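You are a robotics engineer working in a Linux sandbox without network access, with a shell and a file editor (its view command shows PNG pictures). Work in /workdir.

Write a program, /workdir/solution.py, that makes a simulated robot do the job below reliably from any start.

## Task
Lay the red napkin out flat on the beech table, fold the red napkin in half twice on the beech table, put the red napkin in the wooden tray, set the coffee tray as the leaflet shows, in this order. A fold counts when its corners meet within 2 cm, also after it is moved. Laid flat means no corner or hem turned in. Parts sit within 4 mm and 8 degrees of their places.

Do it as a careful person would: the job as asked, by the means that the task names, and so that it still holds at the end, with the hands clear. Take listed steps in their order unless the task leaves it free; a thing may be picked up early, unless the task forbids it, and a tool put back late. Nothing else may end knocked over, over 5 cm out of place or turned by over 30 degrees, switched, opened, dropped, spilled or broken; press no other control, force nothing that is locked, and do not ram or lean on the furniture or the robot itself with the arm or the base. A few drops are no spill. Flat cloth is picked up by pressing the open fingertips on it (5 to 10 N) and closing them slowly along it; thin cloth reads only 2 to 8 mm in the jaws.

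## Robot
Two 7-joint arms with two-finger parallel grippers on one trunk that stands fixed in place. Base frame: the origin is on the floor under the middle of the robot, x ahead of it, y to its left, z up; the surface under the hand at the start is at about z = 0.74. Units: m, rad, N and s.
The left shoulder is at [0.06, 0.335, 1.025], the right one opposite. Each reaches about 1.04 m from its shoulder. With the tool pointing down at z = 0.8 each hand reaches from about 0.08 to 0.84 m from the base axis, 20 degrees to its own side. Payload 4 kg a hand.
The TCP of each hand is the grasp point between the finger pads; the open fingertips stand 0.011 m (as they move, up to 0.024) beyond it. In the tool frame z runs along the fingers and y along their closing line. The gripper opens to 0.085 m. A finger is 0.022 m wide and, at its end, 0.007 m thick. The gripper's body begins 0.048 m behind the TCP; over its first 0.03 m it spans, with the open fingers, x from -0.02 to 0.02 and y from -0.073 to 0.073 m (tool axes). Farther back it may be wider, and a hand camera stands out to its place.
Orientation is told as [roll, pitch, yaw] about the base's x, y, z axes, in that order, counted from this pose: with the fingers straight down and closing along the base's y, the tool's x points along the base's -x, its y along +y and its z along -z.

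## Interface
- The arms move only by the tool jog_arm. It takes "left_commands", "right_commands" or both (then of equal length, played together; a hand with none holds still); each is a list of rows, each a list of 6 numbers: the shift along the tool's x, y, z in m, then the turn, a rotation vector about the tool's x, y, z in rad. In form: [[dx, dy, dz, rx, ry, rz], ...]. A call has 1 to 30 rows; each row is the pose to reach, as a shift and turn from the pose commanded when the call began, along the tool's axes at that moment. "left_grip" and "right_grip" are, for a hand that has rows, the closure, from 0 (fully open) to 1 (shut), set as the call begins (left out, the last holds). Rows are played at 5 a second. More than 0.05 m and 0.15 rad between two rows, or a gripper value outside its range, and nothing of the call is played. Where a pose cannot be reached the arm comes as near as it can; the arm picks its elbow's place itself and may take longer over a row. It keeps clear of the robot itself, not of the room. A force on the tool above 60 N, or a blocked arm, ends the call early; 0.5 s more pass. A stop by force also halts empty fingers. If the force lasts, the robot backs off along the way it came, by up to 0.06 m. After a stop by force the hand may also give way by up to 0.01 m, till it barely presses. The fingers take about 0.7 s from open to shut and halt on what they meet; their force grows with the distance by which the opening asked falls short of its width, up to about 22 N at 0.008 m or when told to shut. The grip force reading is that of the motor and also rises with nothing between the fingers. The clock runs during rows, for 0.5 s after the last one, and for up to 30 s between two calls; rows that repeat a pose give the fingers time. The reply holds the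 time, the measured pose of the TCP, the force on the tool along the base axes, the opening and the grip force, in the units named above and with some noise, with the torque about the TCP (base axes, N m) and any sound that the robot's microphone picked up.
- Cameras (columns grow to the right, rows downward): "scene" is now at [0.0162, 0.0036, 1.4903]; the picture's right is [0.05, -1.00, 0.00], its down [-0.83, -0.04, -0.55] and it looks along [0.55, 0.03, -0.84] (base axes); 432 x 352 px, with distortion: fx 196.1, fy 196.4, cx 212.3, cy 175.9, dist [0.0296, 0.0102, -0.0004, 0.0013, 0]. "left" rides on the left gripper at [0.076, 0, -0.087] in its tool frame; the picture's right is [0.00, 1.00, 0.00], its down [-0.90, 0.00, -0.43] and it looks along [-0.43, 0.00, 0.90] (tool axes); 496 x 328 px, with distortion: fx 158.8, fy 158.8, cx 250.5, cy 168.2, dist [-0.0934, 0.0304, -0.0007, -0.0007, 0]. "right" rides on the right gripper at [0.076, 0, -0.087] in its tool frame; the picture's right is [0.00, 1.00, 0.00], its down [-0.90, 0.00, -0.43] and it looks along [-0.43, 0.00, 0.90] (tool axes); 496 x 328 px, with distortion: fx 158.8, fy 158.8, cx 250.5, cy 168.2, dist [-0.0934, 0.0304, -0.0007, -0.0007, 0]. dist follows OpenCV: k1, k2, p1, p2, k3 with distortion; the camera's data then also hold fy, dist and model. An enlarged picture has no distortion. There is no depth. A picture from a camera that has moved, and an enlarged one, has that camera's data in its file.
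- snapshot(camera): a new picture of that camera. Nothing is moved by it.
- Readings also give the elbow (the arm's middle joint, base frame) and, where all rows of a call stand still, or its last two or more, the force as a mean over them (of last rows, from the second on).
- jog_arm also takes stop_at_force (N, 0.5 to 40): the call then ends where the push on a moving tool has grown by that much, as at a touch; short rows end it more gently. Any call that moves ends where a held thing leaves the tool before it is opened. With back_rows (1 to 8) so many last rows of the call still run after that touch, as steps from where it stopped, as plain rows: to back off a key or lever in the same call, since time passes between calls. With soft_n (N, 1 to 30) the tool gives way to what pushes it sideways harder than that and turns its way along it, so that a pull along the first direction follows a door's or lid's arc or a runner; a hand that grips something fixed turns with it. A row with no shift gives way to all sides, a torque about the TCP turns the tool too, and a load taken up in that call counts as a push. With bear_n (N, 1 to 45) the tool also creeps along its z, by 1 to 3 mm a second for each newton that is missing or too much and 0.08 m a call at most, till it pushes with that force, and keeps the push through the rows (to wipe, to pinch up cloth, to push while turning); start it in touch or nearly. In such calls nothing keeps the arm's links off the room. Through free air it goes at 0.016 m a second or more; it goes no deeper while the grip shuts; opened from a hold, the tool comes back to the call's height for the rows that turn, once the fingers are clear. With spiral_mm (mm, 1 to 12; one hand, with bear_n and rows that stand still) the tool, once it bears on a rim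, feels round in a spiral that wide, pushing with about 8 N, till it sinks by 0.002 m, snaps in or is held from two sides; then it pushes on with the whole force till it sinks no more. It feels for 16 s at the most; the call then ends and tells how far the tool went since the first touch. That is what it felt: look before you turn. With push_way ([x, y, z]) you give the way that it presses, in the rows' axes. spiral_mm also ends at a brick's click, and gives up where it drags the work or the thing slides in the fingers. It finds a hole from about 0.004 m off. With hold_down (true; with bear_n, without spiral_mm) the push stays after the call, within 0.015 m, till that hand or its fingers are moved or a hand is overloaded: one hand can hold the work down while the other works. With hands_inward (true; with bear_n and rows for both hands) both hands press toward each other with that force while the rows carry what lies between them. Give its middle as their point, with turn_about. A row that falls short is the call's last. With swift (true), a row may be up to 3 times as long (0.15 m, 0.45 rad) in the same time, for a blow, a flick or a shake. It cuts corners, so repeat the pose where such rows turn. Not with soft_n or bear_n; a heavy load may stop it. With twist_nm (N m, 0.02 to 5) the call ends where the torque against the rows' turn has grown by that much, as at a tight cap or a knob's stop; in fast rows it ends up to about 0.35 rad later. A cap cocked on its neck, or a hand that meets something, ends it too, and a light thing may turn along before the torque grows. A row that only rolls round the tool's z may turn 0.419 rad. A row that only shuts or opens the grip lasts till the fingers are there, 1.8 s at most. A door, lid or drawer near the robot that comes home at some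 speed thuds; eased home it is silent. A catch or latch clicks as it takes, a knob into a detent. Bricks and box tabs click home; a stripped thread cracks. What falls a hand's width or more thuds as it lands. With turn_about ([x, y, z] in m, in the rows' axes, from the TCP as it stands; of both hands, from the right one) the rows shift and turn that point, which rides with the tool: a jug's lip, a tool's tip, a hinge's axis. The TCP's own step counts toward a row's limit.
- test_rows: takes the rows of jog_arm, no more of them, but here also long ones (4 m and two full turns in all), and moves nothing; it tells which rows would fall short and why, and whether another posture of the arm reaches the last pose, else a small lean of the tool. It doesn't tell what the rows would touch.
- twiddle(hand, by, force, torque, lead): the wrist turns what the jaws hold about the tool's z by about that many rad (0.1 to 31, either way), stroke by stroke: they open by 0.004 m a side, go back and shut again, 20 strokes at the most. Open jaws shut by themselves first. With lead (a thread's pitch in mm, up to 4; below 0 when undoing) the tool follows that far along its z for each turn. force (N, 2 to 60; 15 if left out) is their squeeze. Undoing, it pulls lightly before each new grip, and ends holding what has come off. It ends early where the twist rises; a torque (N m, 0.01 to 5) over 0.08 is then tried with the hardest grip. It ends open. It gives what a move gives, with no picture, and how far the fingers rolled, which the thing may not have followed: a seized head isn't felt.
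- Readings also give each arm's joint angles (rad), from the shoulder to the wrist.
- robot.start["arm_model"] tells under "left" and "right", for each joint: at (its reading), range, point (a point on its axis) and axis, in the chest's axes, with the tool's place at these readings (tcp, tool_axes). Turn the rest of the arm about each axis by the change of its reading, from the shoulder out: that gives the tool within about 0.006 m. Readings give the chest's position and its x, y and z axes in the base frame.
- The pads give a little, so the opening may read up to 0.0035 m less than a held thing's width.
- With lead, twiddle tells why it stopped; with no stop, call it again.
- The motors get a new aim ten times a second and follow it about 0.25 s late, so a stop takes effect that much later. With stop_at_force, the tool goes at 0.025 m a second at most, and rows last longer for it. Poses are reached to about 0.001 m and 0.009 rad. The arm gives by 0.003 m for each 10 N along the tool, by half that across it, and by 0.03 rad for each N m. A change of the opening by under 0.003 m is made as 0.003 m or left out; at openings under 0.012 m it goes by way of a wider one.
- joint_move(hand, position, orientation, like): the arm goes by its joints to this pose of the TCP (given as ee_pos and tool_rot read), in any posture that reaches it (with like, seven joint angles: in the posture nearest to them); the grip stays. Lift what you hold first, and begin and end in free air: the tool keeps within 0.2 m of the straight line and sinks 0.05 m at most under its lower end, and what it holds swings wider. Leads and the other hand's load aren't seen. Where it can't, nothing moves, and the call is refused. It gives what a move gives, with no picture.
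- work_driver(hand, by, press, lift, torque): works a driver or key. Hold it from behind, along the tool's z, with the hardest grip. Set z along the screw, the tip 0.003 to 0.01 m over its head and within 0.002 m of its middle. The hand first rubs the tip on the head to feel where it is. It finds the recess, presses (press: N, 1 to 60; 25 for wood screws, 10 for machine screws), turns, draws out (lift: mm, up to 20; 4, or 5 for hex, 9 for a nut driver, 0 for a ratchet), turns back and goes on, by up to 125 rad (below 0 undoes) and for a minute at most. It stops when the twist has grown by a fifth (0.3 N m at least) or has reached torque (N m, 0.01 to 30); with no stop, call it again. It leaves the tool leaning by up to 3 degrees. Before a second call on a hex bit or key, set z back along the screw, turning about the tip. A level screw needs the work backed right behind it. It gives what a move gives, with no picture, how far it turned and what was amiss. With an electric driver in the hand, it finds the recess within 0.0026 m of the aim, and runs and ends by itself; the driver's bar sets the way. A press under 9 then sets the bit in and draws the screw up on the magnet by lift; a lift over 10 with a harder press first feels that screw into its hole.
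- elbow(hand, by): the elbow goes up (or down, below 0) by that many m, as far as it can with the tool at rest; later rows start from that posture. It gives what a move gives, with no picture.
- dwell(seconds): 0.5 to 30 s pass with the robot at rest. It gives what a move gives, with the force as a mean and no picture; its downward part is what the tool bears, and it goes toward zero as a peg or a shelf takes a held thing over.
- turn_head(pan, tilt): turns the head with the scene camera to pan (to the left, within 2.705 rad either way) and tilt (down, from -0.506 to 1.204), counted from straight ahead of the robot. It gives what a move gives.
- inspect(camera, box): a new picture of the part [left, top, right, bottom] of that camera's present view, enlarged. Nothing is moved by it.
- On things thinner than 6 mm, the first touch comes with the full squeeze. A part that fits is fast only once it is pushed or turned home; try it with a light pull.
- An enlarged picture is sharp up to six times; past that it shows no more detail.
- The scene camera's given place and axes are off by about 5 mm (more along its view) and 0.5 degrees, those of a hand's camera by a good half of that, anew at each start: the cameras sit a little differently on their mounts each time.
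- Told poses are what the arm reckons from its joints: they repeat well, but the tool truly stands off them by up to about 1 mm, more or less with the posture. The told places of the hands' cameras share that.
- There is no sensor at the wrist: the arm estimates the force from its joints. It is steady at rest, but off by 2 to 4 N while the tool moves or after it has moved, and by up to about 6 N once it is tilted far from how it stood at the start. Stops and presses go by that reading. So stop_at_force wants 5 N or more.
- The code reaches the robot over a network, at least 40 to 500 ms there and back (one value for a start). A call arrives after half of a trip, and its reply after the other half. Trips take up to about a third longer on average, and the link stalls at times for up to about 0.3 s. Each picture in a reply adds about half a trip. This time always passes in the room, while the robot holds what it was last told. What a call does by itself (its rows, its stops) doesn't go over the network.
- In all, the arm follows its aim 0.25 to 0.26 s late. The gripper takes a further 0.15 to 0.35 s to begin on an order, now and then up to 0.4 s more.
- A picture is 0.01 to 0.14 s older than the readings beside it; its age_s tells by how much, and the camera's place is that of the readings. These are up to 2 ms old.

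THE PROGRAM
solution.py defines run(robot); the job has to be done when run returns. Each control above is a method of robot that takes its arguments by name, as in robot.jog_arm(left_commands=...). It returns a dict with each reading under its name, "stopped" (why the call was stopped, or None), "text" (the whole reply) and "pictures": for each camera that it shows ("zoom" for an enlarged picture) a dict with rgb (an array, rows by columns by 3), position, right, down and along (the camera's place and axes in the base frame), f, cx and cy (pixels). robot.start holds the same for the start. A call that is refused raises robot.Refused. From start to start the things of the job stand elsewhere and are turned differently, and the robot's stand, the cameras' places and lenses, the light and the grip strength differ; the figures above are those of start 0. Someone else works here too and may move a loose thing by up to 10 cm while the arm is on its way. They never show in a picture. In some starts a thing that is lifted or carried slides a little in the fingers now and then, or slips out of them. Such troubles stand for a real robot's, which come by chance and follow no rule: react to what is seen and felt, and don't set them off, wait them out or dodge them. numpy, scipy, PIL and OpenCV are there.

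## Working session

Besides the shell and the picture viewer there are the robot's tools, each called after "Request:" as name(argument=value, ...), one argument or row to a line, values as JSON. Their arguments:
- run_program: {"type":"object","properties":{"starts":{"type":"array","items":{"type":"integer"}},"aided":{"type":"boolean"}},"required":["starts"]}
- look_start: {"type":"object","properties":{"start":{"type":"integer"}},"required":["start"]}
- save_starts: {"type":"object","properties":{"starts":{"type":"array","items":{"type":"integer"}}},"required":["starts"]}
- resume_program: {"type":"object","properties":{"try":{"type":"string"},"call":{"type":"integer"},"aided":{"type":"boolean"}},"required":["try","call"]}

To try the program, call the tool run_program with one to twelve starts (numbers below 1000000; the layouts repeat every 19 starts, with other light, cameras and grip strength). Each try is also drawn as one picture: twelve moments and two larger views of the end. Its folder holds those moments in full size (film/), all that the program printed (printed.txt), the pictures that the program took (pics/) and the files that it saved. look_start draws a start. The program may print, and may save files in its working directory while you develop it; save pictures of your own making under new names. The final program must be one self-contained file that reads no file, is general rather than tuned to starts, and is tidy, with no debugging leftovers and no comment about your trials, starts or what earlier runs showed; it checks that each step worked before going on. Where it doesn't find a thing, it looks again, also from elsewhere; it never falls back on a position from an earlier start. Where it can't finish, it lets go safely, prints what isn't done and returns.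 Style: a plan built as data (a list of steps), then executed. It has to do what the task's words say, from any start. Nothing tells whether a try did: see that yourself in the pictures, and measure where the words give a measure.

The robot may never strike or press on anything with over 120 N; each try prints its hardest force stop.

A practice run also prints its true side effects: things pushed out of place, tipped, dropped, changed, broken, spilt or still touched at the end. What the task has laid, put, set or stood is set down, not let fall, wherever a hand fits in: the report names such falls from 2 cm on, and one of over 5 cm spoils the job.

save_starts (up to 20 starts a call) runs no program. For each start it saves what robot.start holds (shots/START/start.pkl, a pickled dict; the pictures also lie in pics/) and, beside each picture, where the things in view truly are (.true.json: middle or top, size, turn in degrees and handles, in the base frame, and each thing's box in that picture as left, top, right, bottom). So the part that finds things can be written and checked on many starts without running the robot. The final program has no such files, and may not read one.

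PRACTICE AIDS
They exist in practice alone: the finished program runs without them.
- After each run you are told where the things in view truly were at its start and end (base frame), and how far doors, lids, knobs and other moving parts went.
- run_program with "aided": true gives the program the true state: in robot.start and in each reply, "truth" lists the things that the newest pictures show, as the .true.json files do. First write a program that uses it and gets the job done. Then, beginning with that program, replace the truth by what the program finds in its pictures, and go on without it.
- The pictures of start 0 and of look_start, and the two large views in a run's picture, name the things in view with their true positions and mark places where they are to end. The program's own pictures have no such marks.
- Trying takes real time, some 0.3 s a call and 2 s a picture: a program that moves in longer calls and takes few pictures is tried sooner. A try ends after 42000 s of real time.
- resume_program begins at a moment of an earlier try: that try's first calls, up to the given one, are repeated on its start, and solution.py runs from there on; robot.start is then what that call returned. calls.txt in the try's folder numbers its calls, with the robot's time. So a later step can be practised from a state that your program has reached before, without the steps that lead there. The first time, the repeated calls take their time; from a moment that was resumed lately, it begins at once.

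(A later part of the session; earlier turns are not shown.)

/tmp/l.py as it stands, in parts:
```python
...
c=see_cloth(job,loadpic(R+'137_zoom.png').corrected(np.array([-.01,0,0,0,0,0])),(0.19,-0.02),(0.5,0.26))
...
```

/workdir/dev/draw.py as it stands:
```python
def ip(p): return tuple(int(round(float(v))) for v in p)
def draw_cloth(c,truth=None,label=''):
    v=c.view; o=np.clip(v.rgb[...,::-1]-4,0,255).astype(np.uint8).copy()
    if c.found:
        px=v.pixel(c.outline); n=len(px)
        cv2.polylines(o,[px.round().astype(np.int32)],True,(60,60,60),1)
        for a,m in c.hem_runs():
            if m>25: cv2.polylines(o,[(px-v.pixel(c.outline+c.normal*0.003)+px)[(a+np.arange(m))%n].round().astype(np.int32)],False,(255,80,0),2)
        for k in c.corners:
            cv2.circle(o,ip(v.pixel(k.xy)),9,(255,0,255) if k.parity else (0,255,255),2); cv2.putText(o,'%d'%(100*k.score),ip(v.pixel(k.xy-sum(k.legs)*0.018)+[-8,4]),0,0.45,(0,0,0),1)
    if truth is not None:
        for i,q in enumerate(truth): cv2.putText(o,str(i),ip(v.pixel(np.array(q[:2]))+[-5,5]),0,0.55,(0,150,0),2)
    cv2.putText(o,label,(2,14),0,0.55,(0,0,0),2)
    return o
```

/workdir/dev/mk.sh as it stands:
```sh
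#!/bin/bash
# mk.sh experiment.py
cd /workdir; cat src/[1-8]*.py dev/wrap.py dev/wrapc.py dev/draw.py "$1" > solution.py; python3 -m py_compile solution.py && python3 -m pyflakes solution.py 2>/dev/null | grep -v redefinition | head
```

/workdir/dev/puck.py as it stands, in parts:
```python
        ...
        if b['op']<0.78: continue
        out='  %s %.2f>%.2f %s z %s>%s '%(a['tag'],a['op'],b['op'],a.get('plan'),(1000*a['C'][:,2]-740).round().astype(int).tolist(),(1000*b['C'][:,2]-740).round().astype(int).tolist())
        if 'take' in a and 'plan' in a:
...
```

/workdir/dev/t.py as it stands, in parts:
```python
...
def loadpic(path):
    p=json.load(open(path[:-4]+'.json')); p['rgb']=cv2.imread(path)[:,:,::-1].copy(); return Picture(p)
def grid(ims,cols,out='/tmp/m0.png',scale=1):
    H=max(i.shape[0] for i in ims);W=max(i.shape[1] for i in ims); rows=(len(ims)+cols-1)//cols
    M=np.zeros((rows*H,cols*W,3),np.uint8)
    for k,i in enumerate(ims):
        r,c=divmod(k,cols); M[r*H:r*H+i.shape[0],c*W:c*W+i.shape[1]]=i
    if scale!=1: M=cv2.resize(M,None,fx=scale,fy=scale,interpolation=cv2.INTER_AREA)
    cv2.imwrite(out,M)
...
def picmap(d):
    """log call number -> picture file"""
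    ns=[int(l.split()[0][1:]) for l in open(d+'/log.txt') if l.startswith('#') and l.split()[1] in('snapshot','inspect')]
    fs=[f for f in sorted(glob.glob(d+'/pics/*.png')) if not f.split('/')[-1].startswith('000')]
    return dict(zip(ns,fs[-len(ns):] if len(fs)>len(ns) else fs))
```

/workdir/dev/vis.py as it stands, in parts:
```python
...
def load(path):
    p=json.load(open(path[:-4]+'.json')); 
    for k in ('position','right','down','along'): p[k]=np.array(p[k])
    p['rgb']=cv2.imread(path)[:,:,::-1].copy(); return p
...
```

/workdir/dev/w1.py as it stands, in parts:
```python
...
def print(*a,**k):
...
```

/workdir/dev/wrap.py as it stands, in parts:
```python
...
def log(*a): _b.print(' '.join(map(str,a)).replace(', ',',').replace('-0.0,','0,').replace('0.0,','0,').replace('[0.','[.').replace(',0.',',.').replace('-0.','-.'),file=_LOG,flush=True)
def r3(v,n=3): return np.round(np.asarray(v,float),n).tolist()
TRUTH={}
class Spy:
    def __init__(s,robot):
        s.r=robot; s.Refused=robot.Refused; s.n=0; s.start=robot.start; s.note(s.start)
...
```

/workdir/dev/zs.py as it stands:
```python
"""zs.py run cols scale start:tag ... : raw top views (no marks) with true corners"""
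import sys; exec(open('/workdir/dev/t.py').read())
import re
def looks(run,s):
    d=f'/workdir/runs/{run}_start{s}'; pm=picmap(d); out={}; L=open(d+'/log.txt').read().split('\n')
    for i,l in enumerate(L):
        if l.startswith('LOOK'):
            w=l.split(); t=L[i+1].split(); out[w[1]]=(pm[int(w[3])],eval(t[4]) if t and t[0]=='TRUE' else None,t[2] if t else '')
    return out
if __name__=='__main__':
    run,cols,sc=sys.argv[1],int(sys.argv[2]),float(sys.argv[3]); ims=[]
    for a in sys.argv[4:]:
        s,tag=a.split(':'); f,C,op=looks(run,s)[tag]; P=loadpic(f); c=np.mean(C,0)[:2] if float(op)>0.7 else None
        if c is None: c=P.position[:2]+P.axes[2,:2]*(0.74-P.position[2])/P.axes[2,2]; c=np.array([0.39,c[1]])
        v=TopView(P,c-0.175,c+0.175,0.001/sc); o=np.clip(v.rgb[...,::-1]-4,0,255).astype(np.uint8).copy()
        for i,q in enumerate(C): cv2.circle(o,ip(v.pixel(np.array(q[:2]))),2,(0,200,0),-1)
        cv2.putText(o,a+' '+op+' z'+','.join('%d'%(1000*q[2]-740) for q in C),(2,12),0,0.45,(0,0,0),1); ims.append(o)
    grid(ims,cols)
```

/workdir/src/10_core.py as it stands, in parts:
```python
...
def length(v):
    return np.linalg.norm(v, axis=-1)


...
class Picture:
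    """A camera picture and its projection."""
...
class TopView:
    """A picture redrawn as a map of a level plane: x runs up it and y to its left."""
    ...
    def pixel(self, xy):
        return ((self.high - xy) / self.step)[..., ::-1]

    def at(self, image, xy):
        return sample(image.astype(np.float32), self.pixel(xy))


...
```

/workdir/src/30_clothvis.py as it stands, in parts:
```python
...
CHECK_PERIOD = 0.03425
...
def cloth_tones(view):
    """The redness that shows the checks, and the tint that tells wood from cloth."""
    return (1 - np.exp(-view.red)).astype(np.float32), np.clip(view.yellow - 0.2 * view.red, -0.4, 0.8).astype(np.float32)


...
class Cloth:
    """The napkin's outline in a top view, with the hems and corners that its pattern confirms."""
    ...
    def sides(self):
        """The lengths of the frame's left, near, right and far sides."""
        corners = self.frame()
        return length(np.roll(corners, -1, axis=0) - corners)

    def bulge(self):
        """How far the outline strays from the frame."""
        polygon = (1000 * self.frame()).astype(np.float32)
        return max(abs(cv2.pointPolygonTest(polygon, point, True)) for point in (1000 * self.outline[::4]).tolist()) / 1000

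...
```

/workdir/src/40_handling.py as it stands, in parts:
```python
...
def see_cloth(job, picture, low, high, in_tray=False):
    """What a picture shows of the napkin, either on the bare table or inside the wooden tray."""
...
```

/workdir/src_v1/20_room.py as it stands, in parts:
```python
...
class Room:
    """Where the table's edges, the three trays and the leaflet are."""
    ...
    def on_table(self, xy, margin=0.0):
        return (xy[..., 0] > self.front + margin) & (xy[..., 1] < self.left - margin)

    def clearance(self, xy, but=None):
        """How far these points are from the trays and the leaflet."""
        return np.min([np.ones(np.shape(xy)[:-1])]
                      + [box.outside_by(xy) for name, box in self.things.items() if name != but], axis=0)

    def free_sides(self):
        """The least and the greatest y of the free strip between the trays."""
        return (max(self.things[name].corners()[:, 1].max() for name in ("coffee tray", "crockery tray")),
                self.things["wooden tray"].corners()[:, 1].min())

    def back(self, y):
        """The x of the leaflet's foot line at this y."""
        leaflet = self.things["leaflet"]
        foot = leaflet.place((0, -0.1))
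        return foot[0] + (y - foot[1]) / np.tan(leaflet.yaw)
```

```bash
cd /workdir; for p in 39:10:11 40:15:16 43:07:08 46:12:13 47:15:16 51:09:10 53:10:11 55:07:08; do IFS=: read s a b <<< "$p"; echo "== $s"; awk "/^LOOK $a /{f=1} f{print} /^TRUE $b /{exit}" runs/033_start$s/log.txt | grep -E "^(LOOK|TRUE|TAKE|NEAR)|left_grip': 1.0" | sed 's/ corners .*//; s/ q\[[^]]*\]//g; s/ call [0-9]* t [0-9.]*//' | cut -c1-250; done
```

```text
== 39
LOOK 10 area 1.011 hem 0.94 sides [.296,.296,.296,.295] bulge 0.005 blunt [0,1,5,-1]
TRUE 10 1.0 0.752 [[.542,-.093,.741],[.249,-.084,.752],[.254,.21,.742],[.551,.205,.741]] [293,294,297,298,418,418]
TAKE {'left': ('fold',[.403,.193],89,.042),'right': ('fold',[.396,-.069],-91,.042)}
NEAR True {'left': [-2.0,-1.0],'right': [-3.0,-2.0]}
#125 jog_ 4 {'bear_n': 7,'left_grip': 1.0,'right_grip': 1.0} t 243.4  L [.402,.191,.765] [0,0,1.54] F[-1.0,0,7.0] gap 0.002 R [.394,-.071,.765] [0,0,-1.59] F[1.0,1.0,6.0] gap 0.0023
LOOK 11 area 0.523 hem 0.96 sides [.152,.298,.151,.296] bulge 0.003 blunt [0,3,2,4]
TRUE 11 0.49 0.755 [[.371,-.081,.743],[.372,-.078,.752],[.366,.217,.743],[.37,.217,.741]] [3,4,295,295,298,298]
== 40
LOOK 15 area 0.999 hem 0.93 sides [.292,.295,.292,.294] bulge 0.009 blunt [1,1,5,1]
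TRUE 15 0.98 0.753 [[.511,-.153,.741],[.222,-.15,.753],[.222,.142,.741],[.515,.141,.741]] [289,292,293,294,412,412]
TAKE {'left': ('fold',[.374,.124],89,.042),'right': ('fold',[.372,-.139],-91,.042)}
NEAR True {'left': [-7.0,1.0],'right': [-8.0,2.0]}
#174 jog_ 4 {'bear_n': 7,'left_grip': 1.0,'right_grip': 1.0} t 318.7  L [.367,.126,.765] [0,0,1.56] F[-1.0,1.0,8.0] gap 0.002 R [.364,-.138,.766] [0,0,-1.58] F[-1.0,2.0,7.0] gap 0.0027
LOOK 16 area 0.513 hem 0.95 sides [.147,.299,.15,.296] bulge 0.006 blunt [-1,3,2,4]
TRUE 16 0.52 0.757 [[.316,-.15,.745],[.321,-.146,.754],[.313,.147,.743],[.312,.148,.742]] [1,6,293,294,297,298]
== 43
LOOK 07 area 0.995 hem 0.91 sides [.295,.297,.29,.293] bulge 0.005 blunt [0,3,2,7]
TRUE 07 0.97 0.749 [[.308,-.248,.741],[.588,-.23,.741],[.59,.061,.741],[.302,.05,.741]] [280,288,291,298,400,418]
TAKE {'left': ('fold',[.45,.039],92,.042),'right': ('fold',[.459,-.224],-88,.042)}
NEAR True {'left': [-7.0,-2.0],'right': [-9.0,.0]}
#101 jog_ 4 {'bear_n': 7,'left_grip': 1.0,'right_grip': 1.0} t 188.4  L [.446,.036,.764] [-.01,0,1.6] F[0,1.0,7.0] gap 0.0032 R [.451,-.223,.766] [0,0,-1.54] F[2.0,1.0,5.0] gap 0.0052
LOOK 08 area 0.519 hem 0.44 sides [.154,.305,.147,.291] bulge 0.005 blunt [4,4,3,-1]
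TRUE 08 0.5 0.754 [[.352,-.194,.742],[.35,-.186,.741],[.356,.109,.741],[.357,.104,.742]] [5,8,290,295,298,303]
== 46
LOOK 12 area 1.003 hem 0.93 sides [.289,.294,.297,.296] bulge 0.007 blunt [0,-4,0,8]
TRUE 12 0.97 0.75 [[.304,-.218,.745],[.277,.075,.741],[.569,.103,.741],[.588,-.185,.741]] [285,288,293,294,405,416]
TAKE {'left': ('fold',[.422,.073],95,.042),'right': ('fold',[.447,-.189],-85,.042)}
NEAR True {'left': [3.0,.0],'right': [2.0,2.0]}
#150 jog_ 4 {'bear_n': 7,'left_grip': 1.0,'right_grip': 1.0} t 297.3  L [.425,.072,.765] [-.01,0,1.66] F[-1.0,0,8.0] gap 0.002 R [.45,-.187,.765] [.01,0,-1.48] F[0,0,6.0] gap 0.002
LOOK 13 area 0.519 hem 0.45 sides [.15,.303,.147,.299] bulge 0.007 blunt [2,3,4,0]
TRUE 13 0.5 0.753 [[.362,-.148,.753],[.359,.146,.741],[.361,.15,.741],[.365,-.14,.75]] [4,8,286,290,294,298]
== 47
LOOK 15 area 1.026 hem 0.88 sides [.299,.285,.301,.302] bulge 0.013 blunt [2,-5,-1,-1]
TRUE 15 0.97 0.756 [[.557,.182,.741],[.541,-.114,.747],[.252,-.1,.742],[.266,.194,.75]] [289,291,294,296,412,415]
TAKE {'left': ('fold',[.401,.159],88,.042),'right': ('fold',[.394,-.104],-92,.042)}
NEAR True {'left': [6.0,11.0],'right': [5.0,14.0]}
#166 jog_ 4 {'bear_n': 7,'left_grip': 1.0,'right_grip': 1.0} t 302.6  L [.408,.169,.765] [0,0,1.54] F[0,-3.0,7.0] gap 0.002 R [.4,-.09,.765] [-.01,0,-1.6] F[-2.0,-1.0,6.0] gap 0.0024
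LOOK 16 area 0.534 hem 0.65 sides [.151,.309,.152,.298] bulge 0.005 blunt [-2,2,7,3]
TRUE 16 0.52 0.759 [[.354,.191,.742],[.357,-.106,.741],[.362,-.111,.748],[.363,.184,.748]] [7,11,290,295,297,302]
== 51
LOOK 09 area 1.004 hem 0.96 sides [.295,.298,.29,.294] bulge 0.006 blunt [-2,3,-2,2]
TRUE 09 0.98 0.747 [[.271,-.146,.741],[.563,-.142,.746],[.562,.15,.741],[.271,.146,.741]] [291,292,292,292,410,415]
TAKE {'left': ('fold',[.415,.126],90,.042),'right': ('fold',[.416,-.138],-90,.042)}
NEAR True {'left': [3.0,4.0],'right': [3.0,4.0]}
#108 jog_ 4 {'bear_n': 7,'left_grip': 1.0,'right_grip': 1.0} t 196.3  L [.418,.13,.765] [0,0,1.57] F[1.0,-3.0,6.0] gap 0.0021 R [.419,-.135,.765] [0,0,-1.57] F[-1.0,0,6.0] gap 0.0021
LOOK 10 area 0.521 hem 0.53 sides [.149,.298,.152,.297] bulge 0.007 blunt [-1,4,0,2]
TRUE 10 0.5 0.749 [[.411,-.147,.741],[.415,-.143,.741],[.408,.148,.741],[.411,.147,.742]] [3,5,290,291,294,295]
== 53
LOOK 10 area 0.970 hem 0.93 sides [.285,.286,.293,.29] bulge 0.005 blunt [-3,0,-2,1]
TRUE 10 0.94 0.748 [[.537,.215,.744],[.251,.221,.741],[.25,-.07,.741],[.541,-.072,.741]] [286,287,291,291,404,412]
TAKE {'left': ('fold',[.398,.202],91,.042),'right': ('fold',[.402,-.055],-89,.042)}
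NEAR True {'left': [-7.0,-.0],'right': [-8.0,2.0]}
#121 jog_ 4 {'bear_n': 7,'left_grip': 1.0,'right_grip': 1.0} t 216.5  L [.391,.201,.765] [0,0,1.58] F[-2.0,-1.0,7.0] gap 0.0021 R [.395,-.054,.765] [0,0,-1.56] F[-1.0,0,7.0] gap 0.0021
LOOK 11 area 0.519 hem 0.89 sides [.153,.287,.158,.287] bulge 0.005 blunt [-2,0,2,5]
TRUE 11 0.49 0.759 [[.37,.177,.741],[.366,.185,.744],[.387,-.1,.741],[.46,-.068,.742]] [8,79,261,269,277,285]
== 55
LOOK 07 area 0.997 hem 0.95 sides [.288,.294,.296,.295] bulge 0.004 blunt [0,-1,5,4]
TRUE 07 1.0 0.749 [[.308,.154,.741],[.601,.157,.741],[.607,-.139,.741],[.315,-.14,.749]] [292,293,294,296,412,418]
TAKE {'left': ('fold',[.454,.135],92,.042),'right': ('fold',[.462,-.128],-88,.042)}
NEAR True {'left': [-2.0,4.0],'right': [-2.0,2.0]}
#99 jog_ 4 {'bear_n': 7,'left_grip': 1.0,'right_grip': 1.0} t 177.2  L [.453,.138,.765] [0,0,1.6] F[0,-1.0,8.0] gap 0.0026 R [.461,-.125,.765] [0,0,-1.54] F[-2.0,0,7.0] gap 0.0026
LOOK 08 area 0.524 hem 0.45 sides [.151,.307,.149,.298] bulge 0.009 blunt [1,8,4,-1]
TRUE 08 0.54 0.755 [[.433,.166,.741],[.418,.157,.741],[.42,-.14,.741],[.423,-.128,.752]] [12,17,285,294,297,306]
```

```bash
cd /workdir; cat dev/ex.sh; cat dev/t.py | head -40; ls runs/033_start40/pics | head -8; awk '/^LOOK 05 /{f=1} f{print} /^LOOK 06 /{exit}' runs/033_start40/log.txt | sed 's/ q\[[^]]*\]//g' | cut -c1-260; cat dev/pk.py
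```

```text
#!/bin/bash
# ex.sh base.py 'python statement(s)'
cd /workdir; (cat dev/x0.py $1; echo "def body(job):"; echo "    $2") > /tmp/x.py; dev/mk.sh /tmp/x.py
import sys,json,glob,pickle,os,importlib.util,time
import numpy as np,cv2
def build(*parts):
    ns={}
    exec(compile(''.join(open(f).read() for f in sorted(glob.glob('/workdir/src/*.py'))),'sol','exec'),ns); return ns
globals().update(build())
def loadpic(path):
    p=json.load(open(path[:-4]+'.json')); p['rgb']=cv2.imread(path)[:,:,::-1].copy(); return Picture(p)
def grid(ims,cols,out='/tmp/m0.png',scale=1):
    H=max(i.shape[0] for i in ims);W=max(i.shape[1] for i in ims); rows=(len(ims)+cols-1)//cols
    M=np.zeros((rows*H,cols*W,3),np.uint8)
    for k,i in enumerate(ims):
        r,c=divmod(k,cols); M[r*H:r*H+i.shape[0],c*W:c*W+i.shape[1]]=i
    if scale!=1: M=cv2.resize(M,None,fx=scale,fy=scale,interpolation=cv2.INTER_AREA)
    cv2.imwrite(out,M)
exec(open('/workdir/dev/draw.py').read())
def picmap(d):
    """log call number -> picture file"""
    ns=[int(l.split()[0][1:]) for l in open(d+'/log.txt') if l.startswith('#') and l.split()[1] in('snapshot','inspect')]
    fs=[f for f in sorted(glob.glob(d+'/pics/*.png')) if not f.split('/')[-1].startswith('000')]
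    return dict(zip(ns,fs[-len(ns):] if len(fs)>len(ns) else fs))
000_left.json
000_left.png
000_right.json
000_right.png
000_scene.json
000_scene.png
005_left.json
005_left.png
LOOK 05 call 75 t 156.1 area 0.976 hem 0.78 sides [.28,.295,.297,.292] bulge 0.007 blunt [0,3,6,2] corners [([.492,.159],.91,0),([.235,-.165],.95,0),([.522,-.132],.87,1)]
TRUE 05 0.98 0.747 [[.484,.159,.745],[.198,.127,.74],[.227,-.163,.741],[.515,-.132,.741]] [287,289,291,292,409,411]
TAKE {'left': ('fold',[.484,.146],90,.0),'right': ('fold',[.235,-.154],-90,.0)}
#76 jog_ 7 {'swift': True,'left_grip': 1.0,'right_grip': 1.0} t 158.9  L [.484,.147,.868] [.01,0,1.57] F[1.0,2.0,-.0] gap 0.0 R [.235,-.153,.869] [0,0,-1.57] F[-1.0,-1.0,-.0] gap 0.0
#77 snapshot left
  like 0.95
#78 snapshot right
  like 0.49
NEAR False {'left': [-8.0,2.0],'right': [0,.0]}
#79 jog_ 7 {'swift': True} t 161.5  L [.42,.401,1.03] [0,0,1.57] F[0,1.0,.0] gap 0.0 R [.42,-.42,1.03] [0,0,-1.57] F[-1.0,0,-1.0] gap 0.0
#80 inspect scene
LOOK 06 call 80 t 161.5 area 0.976 hem 0.78 sides [.28,.295,.297,.292] bulge 0.007 blunt [0,2,6,2] corners [([.492,.159],.91,0),([.235,-.165],.95,0),([.521,-.132],.86,1)]
exec(open('/workdir/dev/t.py').read())
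def packets(pattern='*'):
    """all looks at a twice-folded packet: tag, picture, truth corners, tray box or None"""
    out=[]
    for d in sorted(glob.glob('/workdir/runs/'+pattern)):
        if not os.path.exists(d+'/log.txt') or d.split('/')[-1]<'023': continue
        L=open(d+'/log.txt').read().split('\n'); pm=None; prev=None
        for i,l in enumerate(L):
            if l.startswith(('LOOK','INTO')) and L[i+1].startswith('TRUE'):
                w=L[i+1].split(); C=np.array(eval(w[4])); spread=eval(w[5])[-1]
                if spread>50 or (l.startswith('LOOK') and float(l.split()[7])>0.285) or (prev is not None and np.abs(C-prev).max()<0.0015): continue
                prev=C; pm=pm or picmap(d); n=int(l.split()[3])
                if n not in pm: continue
                tray=None
                if l.startswith('INTO'):
                    tray=True
                out.append((d.split('/')[-1].replace('_start',':')+':%d'%n,pm[n],C,tray,spread))
    return out
def packet_cloth(f,C,tray):
    P=loadpic(f)
    if not tray:
        m=C[:,:2].mean(0); v=TopView(P,m-0.2,m+0.2); return Cloth(v,(v.xy[...,0]>m[0]-0.035)&(v.xy[...,0]<m[0]+0.19)&(np.abs(v.xy[...,1]-m[1]*0.3)<0.2))
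    room=Room.__new__(Room); g=P.position[:2]+(0,0.016); room.front,room.left=0.21,0.55; room.things={'wooden tray':Box(g,-np.pi/2,(0.245,0.245)),'leaflet':Box((0.9,0),-np.pi/2,(.42,.2))}
    i=sorted(glob.glob(os.path.dirname(f)+'/*.png')).index(f); Q=loadpic(sorted(glob.glob(os.path.dirname(f)+'/*.png'))[i-1])
    room.find_again('wooden tray',Q); t=room.things['wooden tray']
    class J: pass
    j=J(); j.room=room; return see_cloth(j,P,t.centre-0.2,t.centre+0.2,in_tray=True)
if __name__=='__main__':
    ims=[]
    for tag,f,C,tray,spread in packets(sys.argv[1] if len(sys.argv)>1 else '*'):
        if os.environ.get('T') and not tray: continue
        c=packet_cloth(f,C,tray)
        if not c.found: print(tag,'not found'); continue
        o=draw_cloth(c,C.tolist(),'%s %d'%(tag,spread)); p=c.view.pixel(c.middle).astype(int); o=np.pad(o,((130,130),(130,130),(0,0)))[p[1]+10:p[1]+250,p[0]+10:p[0]+250].copy()
        cv2.putText(o,'%s %d'%(tag,spread),(2,12),0,0.45,(0,255,255),1); ims.append(o)
    grid(ims,7)
```

```bash
cd /workdir; cat > dev/nn.py <<'EOF'
exec(open('/workdir/dev/t.py').read())
import re
def events(pattern):
    for d in sorted(glob.glob('/workdir/runs/'+pattern)):
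        L=open(d+'/log.txt').read().split('\n'); pm=picmap(d); st=d.split('start')[-1]
        sc=loadpic(pm[min(pm)+2]) if False else None
        scene=[n for n in sorted(pm) if 'scene' in pm[n]][0]; room=Room(loadpic(pm[scene])); room.things.pop('wooden tray')
        class J: pass
        j=J(); j.room=room; cloth=None
        for i,l in enumerate(L):
            if l.startswith('MID'): break
            if l.startswith('LOOK'): n=int(l.split()[3]); tag=l.split()[1]; cloth=None; C=np.array(eval(L[i+1].split()[4])); op=float(L[i+1].split()[2])
            if l.startswith('TAKE'):
                take=eval(l[5:]); hands=list(take); k=0
                if cloth is None:
                    low,high=(room.front-0.03,-0.33),(0.7,0.33); cloth=see_cloth(j,loadpic(pm[n]),low,high)
                for m in range(i+1,i+9):
                    if L[m].startswith('NEAR'): break
                    if 'snapshot' in L[m]:
                        h=L[m].split()[-1]; yield st+':'+tag,room,cloth,take[h],loadpic(pm[int(L[m].split()[0][1:])]),float(L[m+1].split()[1]),C,op
if __name__=='__main__':
    E=list(events('033_*')); print(len(E))
    out=[]
    for tag,room,cloth,take,P,like,C,op in E:
        xy=np.array(take[1]); patch=xy-np.moveaxis(np.mgrid[-40:41,-40:41],0,-1)*0.001
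        out.append(dict(tag=tag,take=take,like=like,C=C,op=op,front=room.front,P=P,
            ours=[cloth.view.at(t,patch) for t in cloth_tones(cloth.view)],mask=cloth.view.at(cloth.mask,patch)>0.5,patch=patch,rgb=cloth.view.at(cloth.view.rgb,patch),
            corners=[c.xy for c in cloth.corners],free=room.on_table(patch,0.004)&(room.clearance(patch)>0.004)&(patch[...,0]<room.back(patch[...,1])-0.006)))
        out[-1]['P']=dict(rgb=P.rgb,position=P.position,right=P.axes[0],down=P.axes[1],along=P.axes[2],f=P.focal[0],fy=P.focal[1],cx=P.centre[0],cy=P.centre[1],dist=P.dist)
    pickle.dump(out,open('/tmp/nn.pkl','wb'))
EOF
time python3 dev/nn.py; python3 -c "import cv2; print(cv2.__version__)"
cat > /tmp/a.py <<'EOF'
exec(open('/workdir/dev/t.py').read())
for s in range(19):
    r=Room(loadpic('/workdir/shots/%d/pics/000_scene.png'%s)); a,b=r.free_sides(); y=np.clip(0,a+0.21,9)
    print(s,'front %.3f far %.3f depth %.3f right %.2f left %.2f tleft %.2f'%(r.front,min(r.back(y+.17),r.back(y-.17)),min(r.back(y+.17),r.back(y-.17))-r.front,a,b,r.left))
EOF
python3 /tmp/a.py
```

```text
354
4.12.0
0 front 0.202 far 0.595 depth 0.393 right -0.14 left 0.07 tleft 0.64
1 front 0.202 far 0.594 depth 0.392 right -0.14 left 0.17 tleft 0.64
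2 front 0.202 far 0.541 depth 0.339 right -0.24 left 0.17 tleft 0.55
3 front 0.238 far 0.634 depth 0.396 right -0.20 left 0.13 tleft 0.59
4 front 0.214 far 0.623 depth 0.409 right -0.25 left 0.03 tleft 0.56
5 front 0.210 far 0.589 depth 0.379 right -0.31 left 0.01 tleft 0.50
6 front 0.214 far 0.626 depth 0.412 right -0.15 left 0.19 tleft 0.60
7 front 0.206 far 0.612 depth 0.406 right -0.15 left 0.10 tleft 0.64
8 front 0.210 far 0.646 depth 0.436 right -0.26 left 0.11 tleft 0.55
9 front 0.214 far 0.640 depth 0.426 right -0.16 left 0.12 tleft 0.64
10 front 0.210 far 0.654 depth 0.444 right -0.25 left 0.07 tleft 0.55
11 front 0.206 far 0.566 depth 0.360 right -0.16 left 0.25 tleft 0.64
12 front 0.206 far 0.650 depth 0.444 right -0.15 left 0.16 tleft 0.65
13 front 0.262 far 0.713 depth 0.451 right -0.21 left 0.10 tleft 0.60
14 front 0.206 far 0.594 depth 0.388 right -0.24 left 0.16 tleft 0.56
15 front 0.206 far 0.617 depth 0.411 right -0.16 left 0.11 tleft 0.65
16 front 0.254 far 0.700 depth 0.446 right -0.21 left 0.07 tleft 0.60
17 front 0.266 far 0.699 depth 0.433 right -0.20 left 0.06 tleft 0.59
18 front 0.246 far 0.662 depth 0.416 right -0.15 left 0.15 tleft 0.64
real	0m40.714s
user	0m35.611s
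sys	0m4.694s
```

```bash
cd /workdir; cat > /tmp/a.py <<'EOF'
exec(open('/workdir/dev/t.py').read())
E=pickle.load(open('/tmp/nn.pkl','rb'))
def match(e,mode):
    xy=np.array(e['take'][1]); v=TopView(Picture(e['P']),xy-0.07,xy+0.07); T=cloth_tones(v)
    if mode=='old': m=None
    elif mode=='free': m=e['free']
    elif mode=='near': m=e['free']&ndimage.binary_dilation(e['mask'],iterations=14)
    elif mode=='small': m=e['free']&(length(e['patch']-xy)<0.036)
    kw={} if m is None else dict(mask=m.astype(np.float32))
    lk=sum(w*cv2.matchTemplate(t,o,cv2.TM_CCOEFF_NORMED,**kw) for w,o,t in zip((0.3,0.7),e['ours'],T))
    sh=v.xy[40:-40,40:-40]-xy; b=np.unravel_index(np.argmax(lk-2*(length(sh)>CHECK_PERIOD/2)),lk.shape)
    return sh[b],lk[b],v
for mode in('old','free','near','small'):
    R=[match(e,mode)[:2] for e in E]; lk=np.array([r[1] for r in R]); errs=[]
    for e,(s,l) in zip(E,R):
        if e['take'][0]=='corner' and e['corners']:
            xy=np.array(e['take'][1]); c=min(e['corners'],key=lambda c:length(c-xy))
            if length(c-xy)<0.04: errs.append((l,1000*length(e['C'][:,:2]-(c+s)).min(),1000*length(e['C'][:,:2]-c).min()))
    errs=np.array(errs)
    print(mode,'pct',np.percentile(lk,[2,5,10,25,50,75]).round(2),'n<.52',(lk<.52).sum(),'corner err by likeness',[(a,len(x),np.median(x[:,1]).round(1),np.median(x[:,2]).round(1)) for a,b in((0,.45),(.45,.55),(.55,.7),(.7,.85),(.85,1)) for x in [errs[(errs[:,0]>=a)&(errs[:,0]<b)]] if len(x)])
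ims=[]
for e in [e for e in E if e['like']<0.52][::2][:24]:
    s,l,v=match(e,'free'); a=np.zeros((140,225,3),np.uint8); a[:,85:]=np.clip(v.rgb[...,::-1],0,255); a[30:111,:81]=np.clip(e['rgb'][...,::-1],0,255)
    cv2.putText(a,'%s %.2f>%.2f'%(e['tag'],e['like'],l),(0,12),0,0.42,(0,255,255),1); ims.append(a)
grid(ims,5)
EOF
python3 /tmp/a.py
```

```text
old pct [0.28 0.34 0.44 0.65 0.84 0.95] n<.52 59 corner err by likeness [(0, 4, np.float64(59.0), np.float64(72.2)), (0.45, 1, np.float64(8.4), np.float64(7.1)), (0.55, 8, np.float64(6.5), np.float64(11.1)), (0.7, 11, np.float64(4.6), np.float64(19.6)), (0.85, 55, np.float64(3.2), np.float64(9.9))]
free pct [0.28 0.34 0.45 0.71 0.88 0.95] n<.52 50 corner err by likeness [(0, 4, np.float64(59.0), np.float64(72.2)), (0.55, 3, np.float64(17.3), np.float64(33.1)), (0.7, 12, np.float64(3.8), np.float64(19.3)), (0.85, 60, np.float64(3.1), np.float64(9.9))]
near pct [0.26 0.31 0.4  0.66 0.88 0.95] n<.52 58 corner err by likeness [(0, 4, np.float64(58.8), np.float64(72.2)), (0.55, 4, np.float64(11.7), np.float64(26.3)), (0.7, 15, np.float64(4.5), np.float64(18.5)), (0.85, 56, np.float64(3.0), np.float64(9.9))]
small pct [0.15 0.26 0.4  0.7  0.88 0.96] n<.52 58 corner err by likeness [(0, 3, np.float64(41.3), np.float64(49.3)), (0.45, 1, np.float64(104.4), np.float64(119.7)), (0.55, 2, np.float64(70.1), np.float64(76.6)), (0.7, 12, np.float64(4.1), np.float64(19.3)), (0.85, 61, np.float64(3.1), np.float64(9.7))]
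```

View /tmp/m0.png

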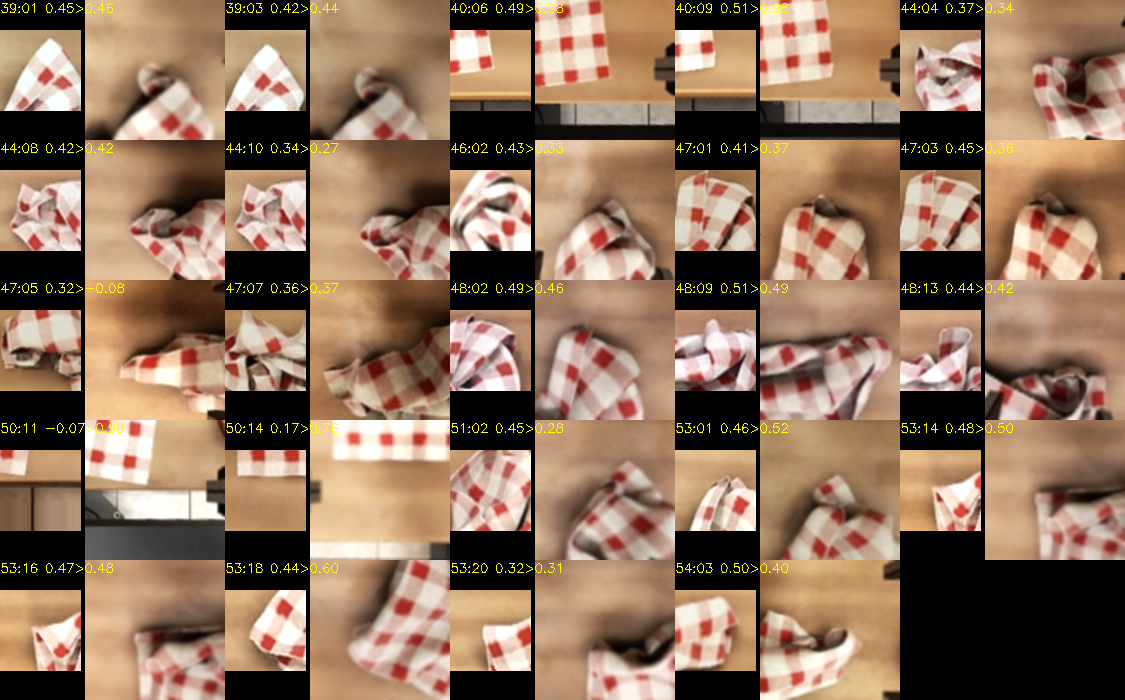

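```bash
cd /workdir; python3 dev/zs.py 033 6 0.55 50:05 50:06 50:08 50:09 50:10 50:11 50:13 50:14 50:15 40:05 40:08 40:09 43:03 43:04 43:05 46:09 46:10 46:11 47:12 47:13 51:17 51:18 39:06 39:07; for p in 50 40 43 46 47 51 39 53; do grep -A1 "^LOOK" runs/033_start$p/log.txt | awk -v s=$p '/^LOOK/{a=$2" A"$8" H"$10" "$12" b"$14" "$16} /^TRUE/{if($3>0.76 && a!=p) print s":"a,"true",$3; p=a}'; done | awk '{k=$2$3$4; if(k!=last) print; last=k}' | head -70
```

```text
50:03 A0.838 H0.79 [.286,.246,.299,.249] b0.019 [1,7,0,11] true 0.8
50:04 A0.817 H0.83 [.299,.26,.294,.218] b0.011 [2,7,3,2] true 0.78
50:05 A0.990 H0.85 [.295,.298,.289,.295] b0.015 [6,3,17,-1] true 0.96
50:06 A0.883 H0.76 [.283,.285,.258,.288] b0.026 [-4,-2,36,-2] true 0.89
50:07 A0.852 H0.74 [.288,.297,.296,.227] b0.022 [-14,31,1,7] true 0.82
50:08 A1.006 H0.84 [.289,.298,.294,.301] b0.011 [-1,2,12,3] true 0.96
50:09 A0.939 H0.90 [.284,.289,.283,.285] b0.011 [-2,-4,15,-3] true 0.91
50:10 A1.006 H0.72 [.292,.298,.296,.296] b0.010 [-4,0,15,1] true 0.98
50:11 A0.958 H0.83 [.288,.31,.296,.265] b0.010 [7,3,9,6] true 0.92
50:13 A0.985 H0.83 [.285,.298,.29,.302] b0.010 [8,2,7,10] true 0.93
50:14 A0.994 H0.88 [.292,.298,.293,.298] b0.016 [17,2,8,10] true 0.95
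50:15 A0.993 H0.88 [.295,.298,.291,.299] b0.018 [19,2,8,9] true 0.97
40:04 A0.847 H0.85 [.275,.28,.252,.28] b0.011 [4,12,12,5] true 0.84
40:05 A0.976 H0.78 [.28,.295,.297,.292] b0.007 [0,3,6,2] true 0.98
40:08 A0.974 H0.83 [.284,.3,.296,.289] b0.015 [18,8,11,3] true 0.98
40:09 A0.987 H0.78 [.277,.3,.302,.295] b0.009 [3,2,11,0] true 1.0
40:10 A0.987 H0.78 [.277,.299,.302,.295] b0.009 [3,2,11,0] true 1.0
40:11 A0.834 H0.89 [.245,.3,.242,.293] b0.009 [0,3,8,-6] true 0.8
40:12 A0.834 H0.86 [.247,.299,.243,.293] b0.009 [2,2,7,-4] true 0.81
40:13 A0.970 H0.93 [.287,.298,.282,.294] b0.006 [3,6,7,2] true 0.97
40:14 A0.998 H0.93 [.292,.295,.291,.293] b0.010 [1,1,5,1] true 0.98
40:15 A0.999 H0.93 [.292,.295,.292,.294] b0.009 [1,1,5,1] true 0.98
43:03 A0.973 H0.96 [.282,.299,.295,.285] b0.006 [-3,5,-1,1] true 0.95
43:04 A0.986 H0.73 [.28,.296,.295,.296] b0.002 [-1,1,0,0] true 0.99
43:05 A0.983 H0.91 [.299,.297,.28,.292] b0.008 [1,3,4,5] true 0.97
43:06 A0.995 H0.91 [.295,.297,.29,.293] b0.005 [0,2,3,7] true 0.97
43:20 A0.855 H0.68 [.294,.283,.258,.254] b0.018 [4,4,-4,2] true 0.84
46:09 A0.948 H0.86 [.287,.285,.287,.291] b0.011 [4,3,4,14] true 0.91
46:10 A0.965 H0.93 [.284,.288,.293,.291] b0.009 [-2,-2,-2,11] true 0.93
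46:11 A1.003 H0.93 [.289,.294,.297,.296] b0.008 [0,-5,0,8] true 0.97
47:11 A0.839 H0.68 [.298,.244,.274,.271] b0.012 [-1,9,-3,-2] true 0.8
47:12 A1.023 H0.91 [.308,.28,.298,.306] b0.013 [6,6,2,-2] true 0.97
47:13 A0.970 H0.89 [.299,.279,.286,.287] b0.013 [1,-3,-3,-5] true 0.92
47:14 A1.026 H0.88 [.299,.286,.301,.302] b0.013 [2,-5,0,-1] true 0.97
47:15 A1.026 H0.88 [.299,.285,.301,.302] b0.013 [2,-5,-1,-1] true 0.97
51:05 A0.899 H0.83 [.302,.272,.263,.293] b0.031 [17,2,22,2] true 0.87
51:06 A0.886 H0.75 [.294,.295,.24,.285] b0.011 [3,10,1,-6] true 0.86
51:07 A0.979 H0.95 [.291,.295,.286,.291] b0.007 [0,3,-1,4] true 0.95
51:08 A1.004 H0.96 [.295,.298,.29,.294] b0.006 [-2,2,-1,2] true 0.98
51:16 A0.834 H0.69 [.278,.238,.299,.27] b0.015 [23,4,6,8] true 0.81
51:17 A0.922 H0.92 [.266,.297,.28,.292] b0.009 [12,5,4,3] true 0.89
51:18 A0.721 H0.66 [.2,.287,.244,.271] b0.007 [2,0,-3,-7] true 0.77
39:06 A0.924 H0.85 [.288,.308,.289,.254] b0.011 [-1,5,11,3] true 0.91
39:07 A0.963 H0.88 [.292,.304,.3,.263] b0.007 [-1,1,8,4] true 0.95
39:08 A0.986 H0.86 [.286,.297,.296,.294] b0.017 [2,3,23,0] true 0.97
39:09 A1.011 H0.94 [.296,.296,.296,.295] b0.005 [0,1,5,-1] true 1.0
53:08 A0.942 H0.83 [.287,.296,.296,.264] b0.010 [-3,3,7,0] true 0.92
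53:09 A0.970 H0.94 [.285,.286,.293,.29] b0.005 [-3,0,-2,1] true 0.94
53:10 A0.970 H0.93 [.285,.286,.293,.29] b0.005 [-3,0,-2,1] true 0.94
```

View /tmp/m0.png

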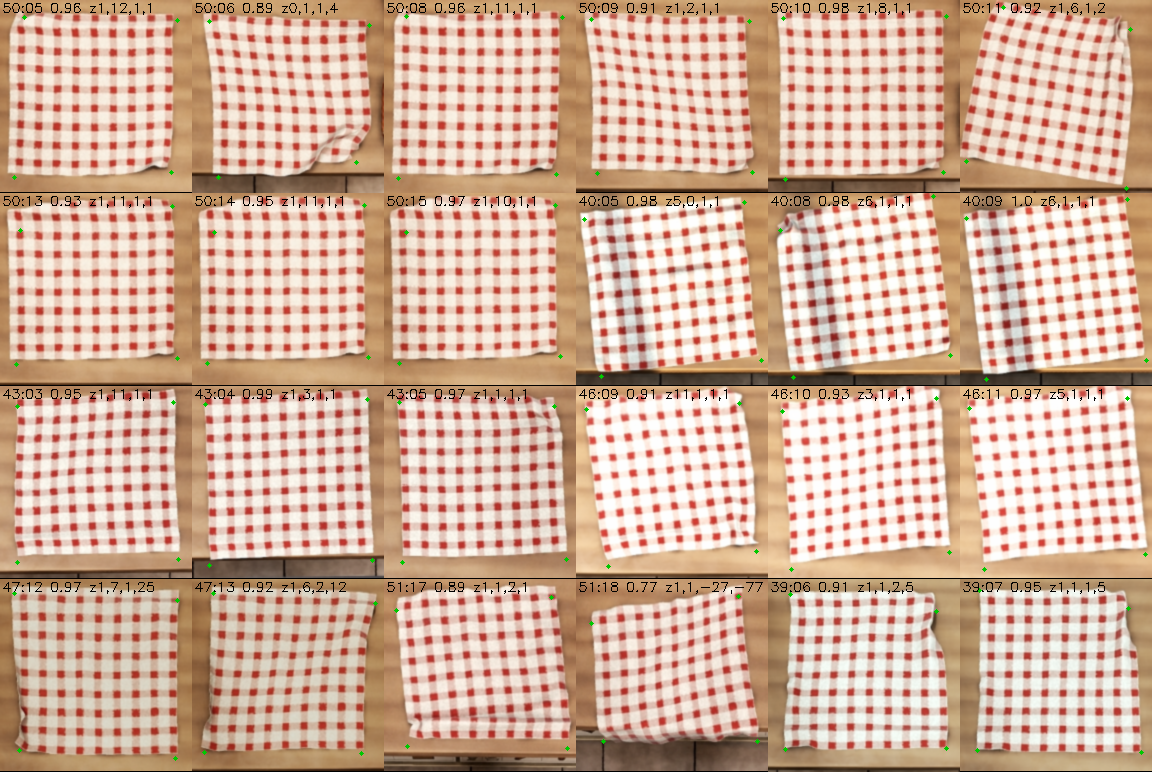

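```bash
cd /workdir; cat > /tmp/a.py <<'EOF'
exec(open('/workdir/dev/t.py').read())
ims=[]
for d in sorted(glob.glob('/workdir/runs/033_*')+glob.glob('/workdir/runs/032_*')):
    L=open(d+'/log.txt').read().split('\n'); pm=picmap(d); st=d.split('start')[-1]
    scene=[n for n in sorted(pm) if 'scene' in pm[n]][0]; room=Room(loadpic(pm[scene])); room.things.pop('wooden tray'); last=None
    for i,l in enumerate(L):
        if l.startswith('LOOK'):
            n=int(l.split()[3]); tag=l.split()[1]; C=np.array(eval(L[i+1].split()[4])); op=float(L[i+1].split()[2])
            if C[:,0].min()>room.front+0.02 or op<0.75 or (last is not None and np.abs(C-last).max()<0.003): continue
            last=C; P=loadpic(pm[n]); low,high=(room.front-0.03,-0.33),(0.7,0.33); v=TopView(P,low,high); o=[]
            for m in(0.002,-0.004,-0.010):
                c=Cloth(v,room.on_table(v.xy,m)&(room.clearance(v.xy)>0.004)&(v.xy[...,0]<room.back(v.xy[...,1])-0.006)&(v.xy[...,1]<C[:,1].max()+0.05))
                o.append('%s b%.3f h%.2f'%((1000*c.sides()[[0,2]]).round(),c.bulge(),c.hem.mean()))
            print(st,tag,op,'minx-front %.3f'%(C[:,0].min()-room.front),*o,sep=' | ')
            a=draw_cloth(c,C.tolist(),''); p=c.view.pixel(np.array([room.front,c.middle[1]])).astype(int); a=np.pad(a,((0,60),(200,200),(0,0)))[p[1]-60:p[1]+30,p[0]+20:p[0]+380].copy(); cv2.putText(a,st+':'+tag,(2,12),0,0.45,(0,255,255),1); ims.append(a)
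grid(ims,3)
EOF
python3 /tmp/a.py; python3 - <<'EOF'
import json,glob
for s in(2,11,5):
    t=json.load(open(glob.glob('/workdir/shots/%d/pics/000_scene.true.json'%s)[0])); t=t if isinstance(t,list) else t.get('things',t)
    for k in t:
        if 'leaf' in k['name'] or 'table' in k['name']: print(s,{a:b for a,b in k.items() if a not in('box',)})
EOF
```

```text
2 {'name': 'beech table', 'top': [0.6, -0.07, 0.74], 'size': [1.23, 0.79], 'yaw': -90.0}
2 {'name': 'coffee tray leaflet', 'centre': [0.657, -0.023, 0.873], 'size': [0.42, 0.193, 0.265], 'yaw': -86.0, 'tilt': 0, 'foot_top_z': [0.74, 1.005]}
11 {'name': 'beech table', 'top': [0.6, 0.03, 0.74], 'size': [1.23, 0.79], 'yaw': -90.0}
11 {'name': 'coffee tray leaflet', 'centre': [0.675, 0.103, 0.873], 'size': [0.42, 0.193, 0.265], 'yaw': -94.0, 'tilt': 0, 'foot_top_z': [0.74, 1.005]}
5 {'name': 'beech table', 'top': [0.6, -0.12, 0.74], 'size': [1.23, 0.79], 'yaw': -90.0}
5 {'name': 'coffee tray leaflet', 'centre': [0.735, -0.209, 0.873], 'size': [0.42, 0.193, 0.265], 'yaw': -82.0, 'tilt': 0, 'foot_top_z': [0.74, 1.005]}Traceback (most recent call last):
  File "/tmp/a.py", line 5, in <module>
    scene=[n for n in sorted(pm) if 'scene' in pm[n]][0]; room=Room(loadpic(pm[scene])); room.things.pop('wooden tray'); last=None
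          ~~~~~~~~~~~~~~~~~~~~~~~~~~~~~~~~~~~~~~~~~~~^^^
IndexError: list index out of range
```

```bash
cd /workdir; sed -i "s/+glob.glob('\/workdir\/runs\/032_\*')//" /tmp/a.py; python3 /tmp/a.py
```

```text
40 | 05 | 0.98 | minx-front -0.020 | [279. 297.] b0.008 h0.78 | [290. 292.] b0.007 h0.81 | [296. 290.] b0.007 h0.86
40 | 08 | 0.98 | minx-front -0.018 | [284. 296.] b0.014 h0.83 | [288. 294.] b0.014 h0.86 | [289. 294.] b0.014 h0.91
40 | 09 | 1.0 | minx-front -0.026 | [276. 303.] b0.010 h0.78 | [286. 298.] b0.007 h0.84 | [294. 293.] b0.007 h0.89
40 | 12 | 0.81 | minx-front 0.018 | [247. 242.] b0.009 h0.88 | [247. 242.] b0.009 h0.88 | [247. 243.] b0.009 h0.88
40 | 13 | 0.97 | minx-front 0.018 | [286. 283.] b0.006 h0.93 | [286. 283.] b0.006 h0.93 | [286. 283.] b0.005 h0.93
40 | 14 | 0.98 | minx-front 0.004 | [292. 292.] b0.009 h0.93 | [292. 292.] b0.010 h0.92 | [292. 292.] b0.015 h0.89
43 | 03 | 0.95 | minx-front 0.009 | [282. 295.] b0.006 h0.96 | [282. 295.] b0.006 h0.96 | [282. 295.] b0.006 h0.96
43 | 04 | 0.99 | minx-front -0.022 | [279. 295.] b0.002 h0.73 | [287. 298.] b0.002 h0.77 | [293. 295.] b0.002 h0.88
43 | 20 | 0.84 | minx-front 0.009 | [293. 258.] b0.018 h0.66 | [293. 258.] b0.018 h0.66 | [293. 258.] b0.018 h0.66
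46 | 09 | 0.91 | minx-front 0.006 | [287. 287.] b0.010 h0.86 | [287. 287.] b0.011 h0.86 | [287. 287.] b0.011 h0.86
47 | 11 | 0.8 | minx-front 0.008 | [297. 273.] b0.012 h0.68 | [297. 273.] b0.012 h0.68 | [297. 273.] b0.012 h0.68
50 | 03 | 0.8 | minx-front 0.004 | [286. 299.] b0.018 h0.79 | [286. 299.] b0.018 h0.79 | [286. 299.] b0.018 h0.79
50 | 04 | 0.78 | minx-front -0.001 | [298. 294.] b0.011 h0.79 | [298. 294.] b0.010 h0.83 | [298. 294.] b0.010 h0.83
50 | 06 | 0.89 | minx-front -0.015 | [281. 258.] b0.026 h0.76 | [290. 254.] b0.025 h0.76 | [300. 249.] b0.024 h0.76
50 | 10 | 0.98 | minx-front -0.009 | [291. 294.] b0.009 h0.72 | [295. 294.] b0.010 h0.83 | [295. 294.] b0.010 h0.91
50 | 11 | 0.92 | minx-front -0.008 | [288. 296.] b0.011 h0.83 | [288. 296.] b0.011 h0.86 | [288. 296.] b0.011 h0.86
51 | 05 | 0.87 | minx-front -0.003 | [302. 262.] b0.031 h0.82 | [302. 262.] b0.031 h0.82 | [302. 262.] b0.031 h0.82
51 | 07 | 0.95 | minx-front -0.004 | [291. 286.] b0.008 h0.95 | [291. 286.] b0.008 h0.95 | [291. 286.] b0.008 h0.95
51 | 08 | 0.98 | minx-front -0.003 | [295. 290.] b0.007 h0.96 | [295. 290.] b0.007 h0.96 | [295. 290.] b0.007 h0.96
51 | 16 | 0.81 | minx-front -0.003 | [278. 298.] b0.015 h0.69 | [278. 298.] b0.015 h0.69 | [278. 298.] b0.015 h0.69
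51 | 17 | 0.89 | minx-front 0.002 | [266. 280.] b0.009 h0.90 | [266. 280.] b0.009 h0.90 | [266. 280.] b0.009 h0.90
51 | 18 | 0.77 | minx-front -0.032 | [200. 244.] b0.007 h0.66 | [206. 250.] b0.007 h0.67 | [212. 256.] b0.007 h0.66
54 | 16 | 0.83 | minx-front 0.007 | [284. 230.] b0.012 h0.74 | [284. 230.] b0.012 h0.74 | [284. 230.] b0.012 h0.74
```

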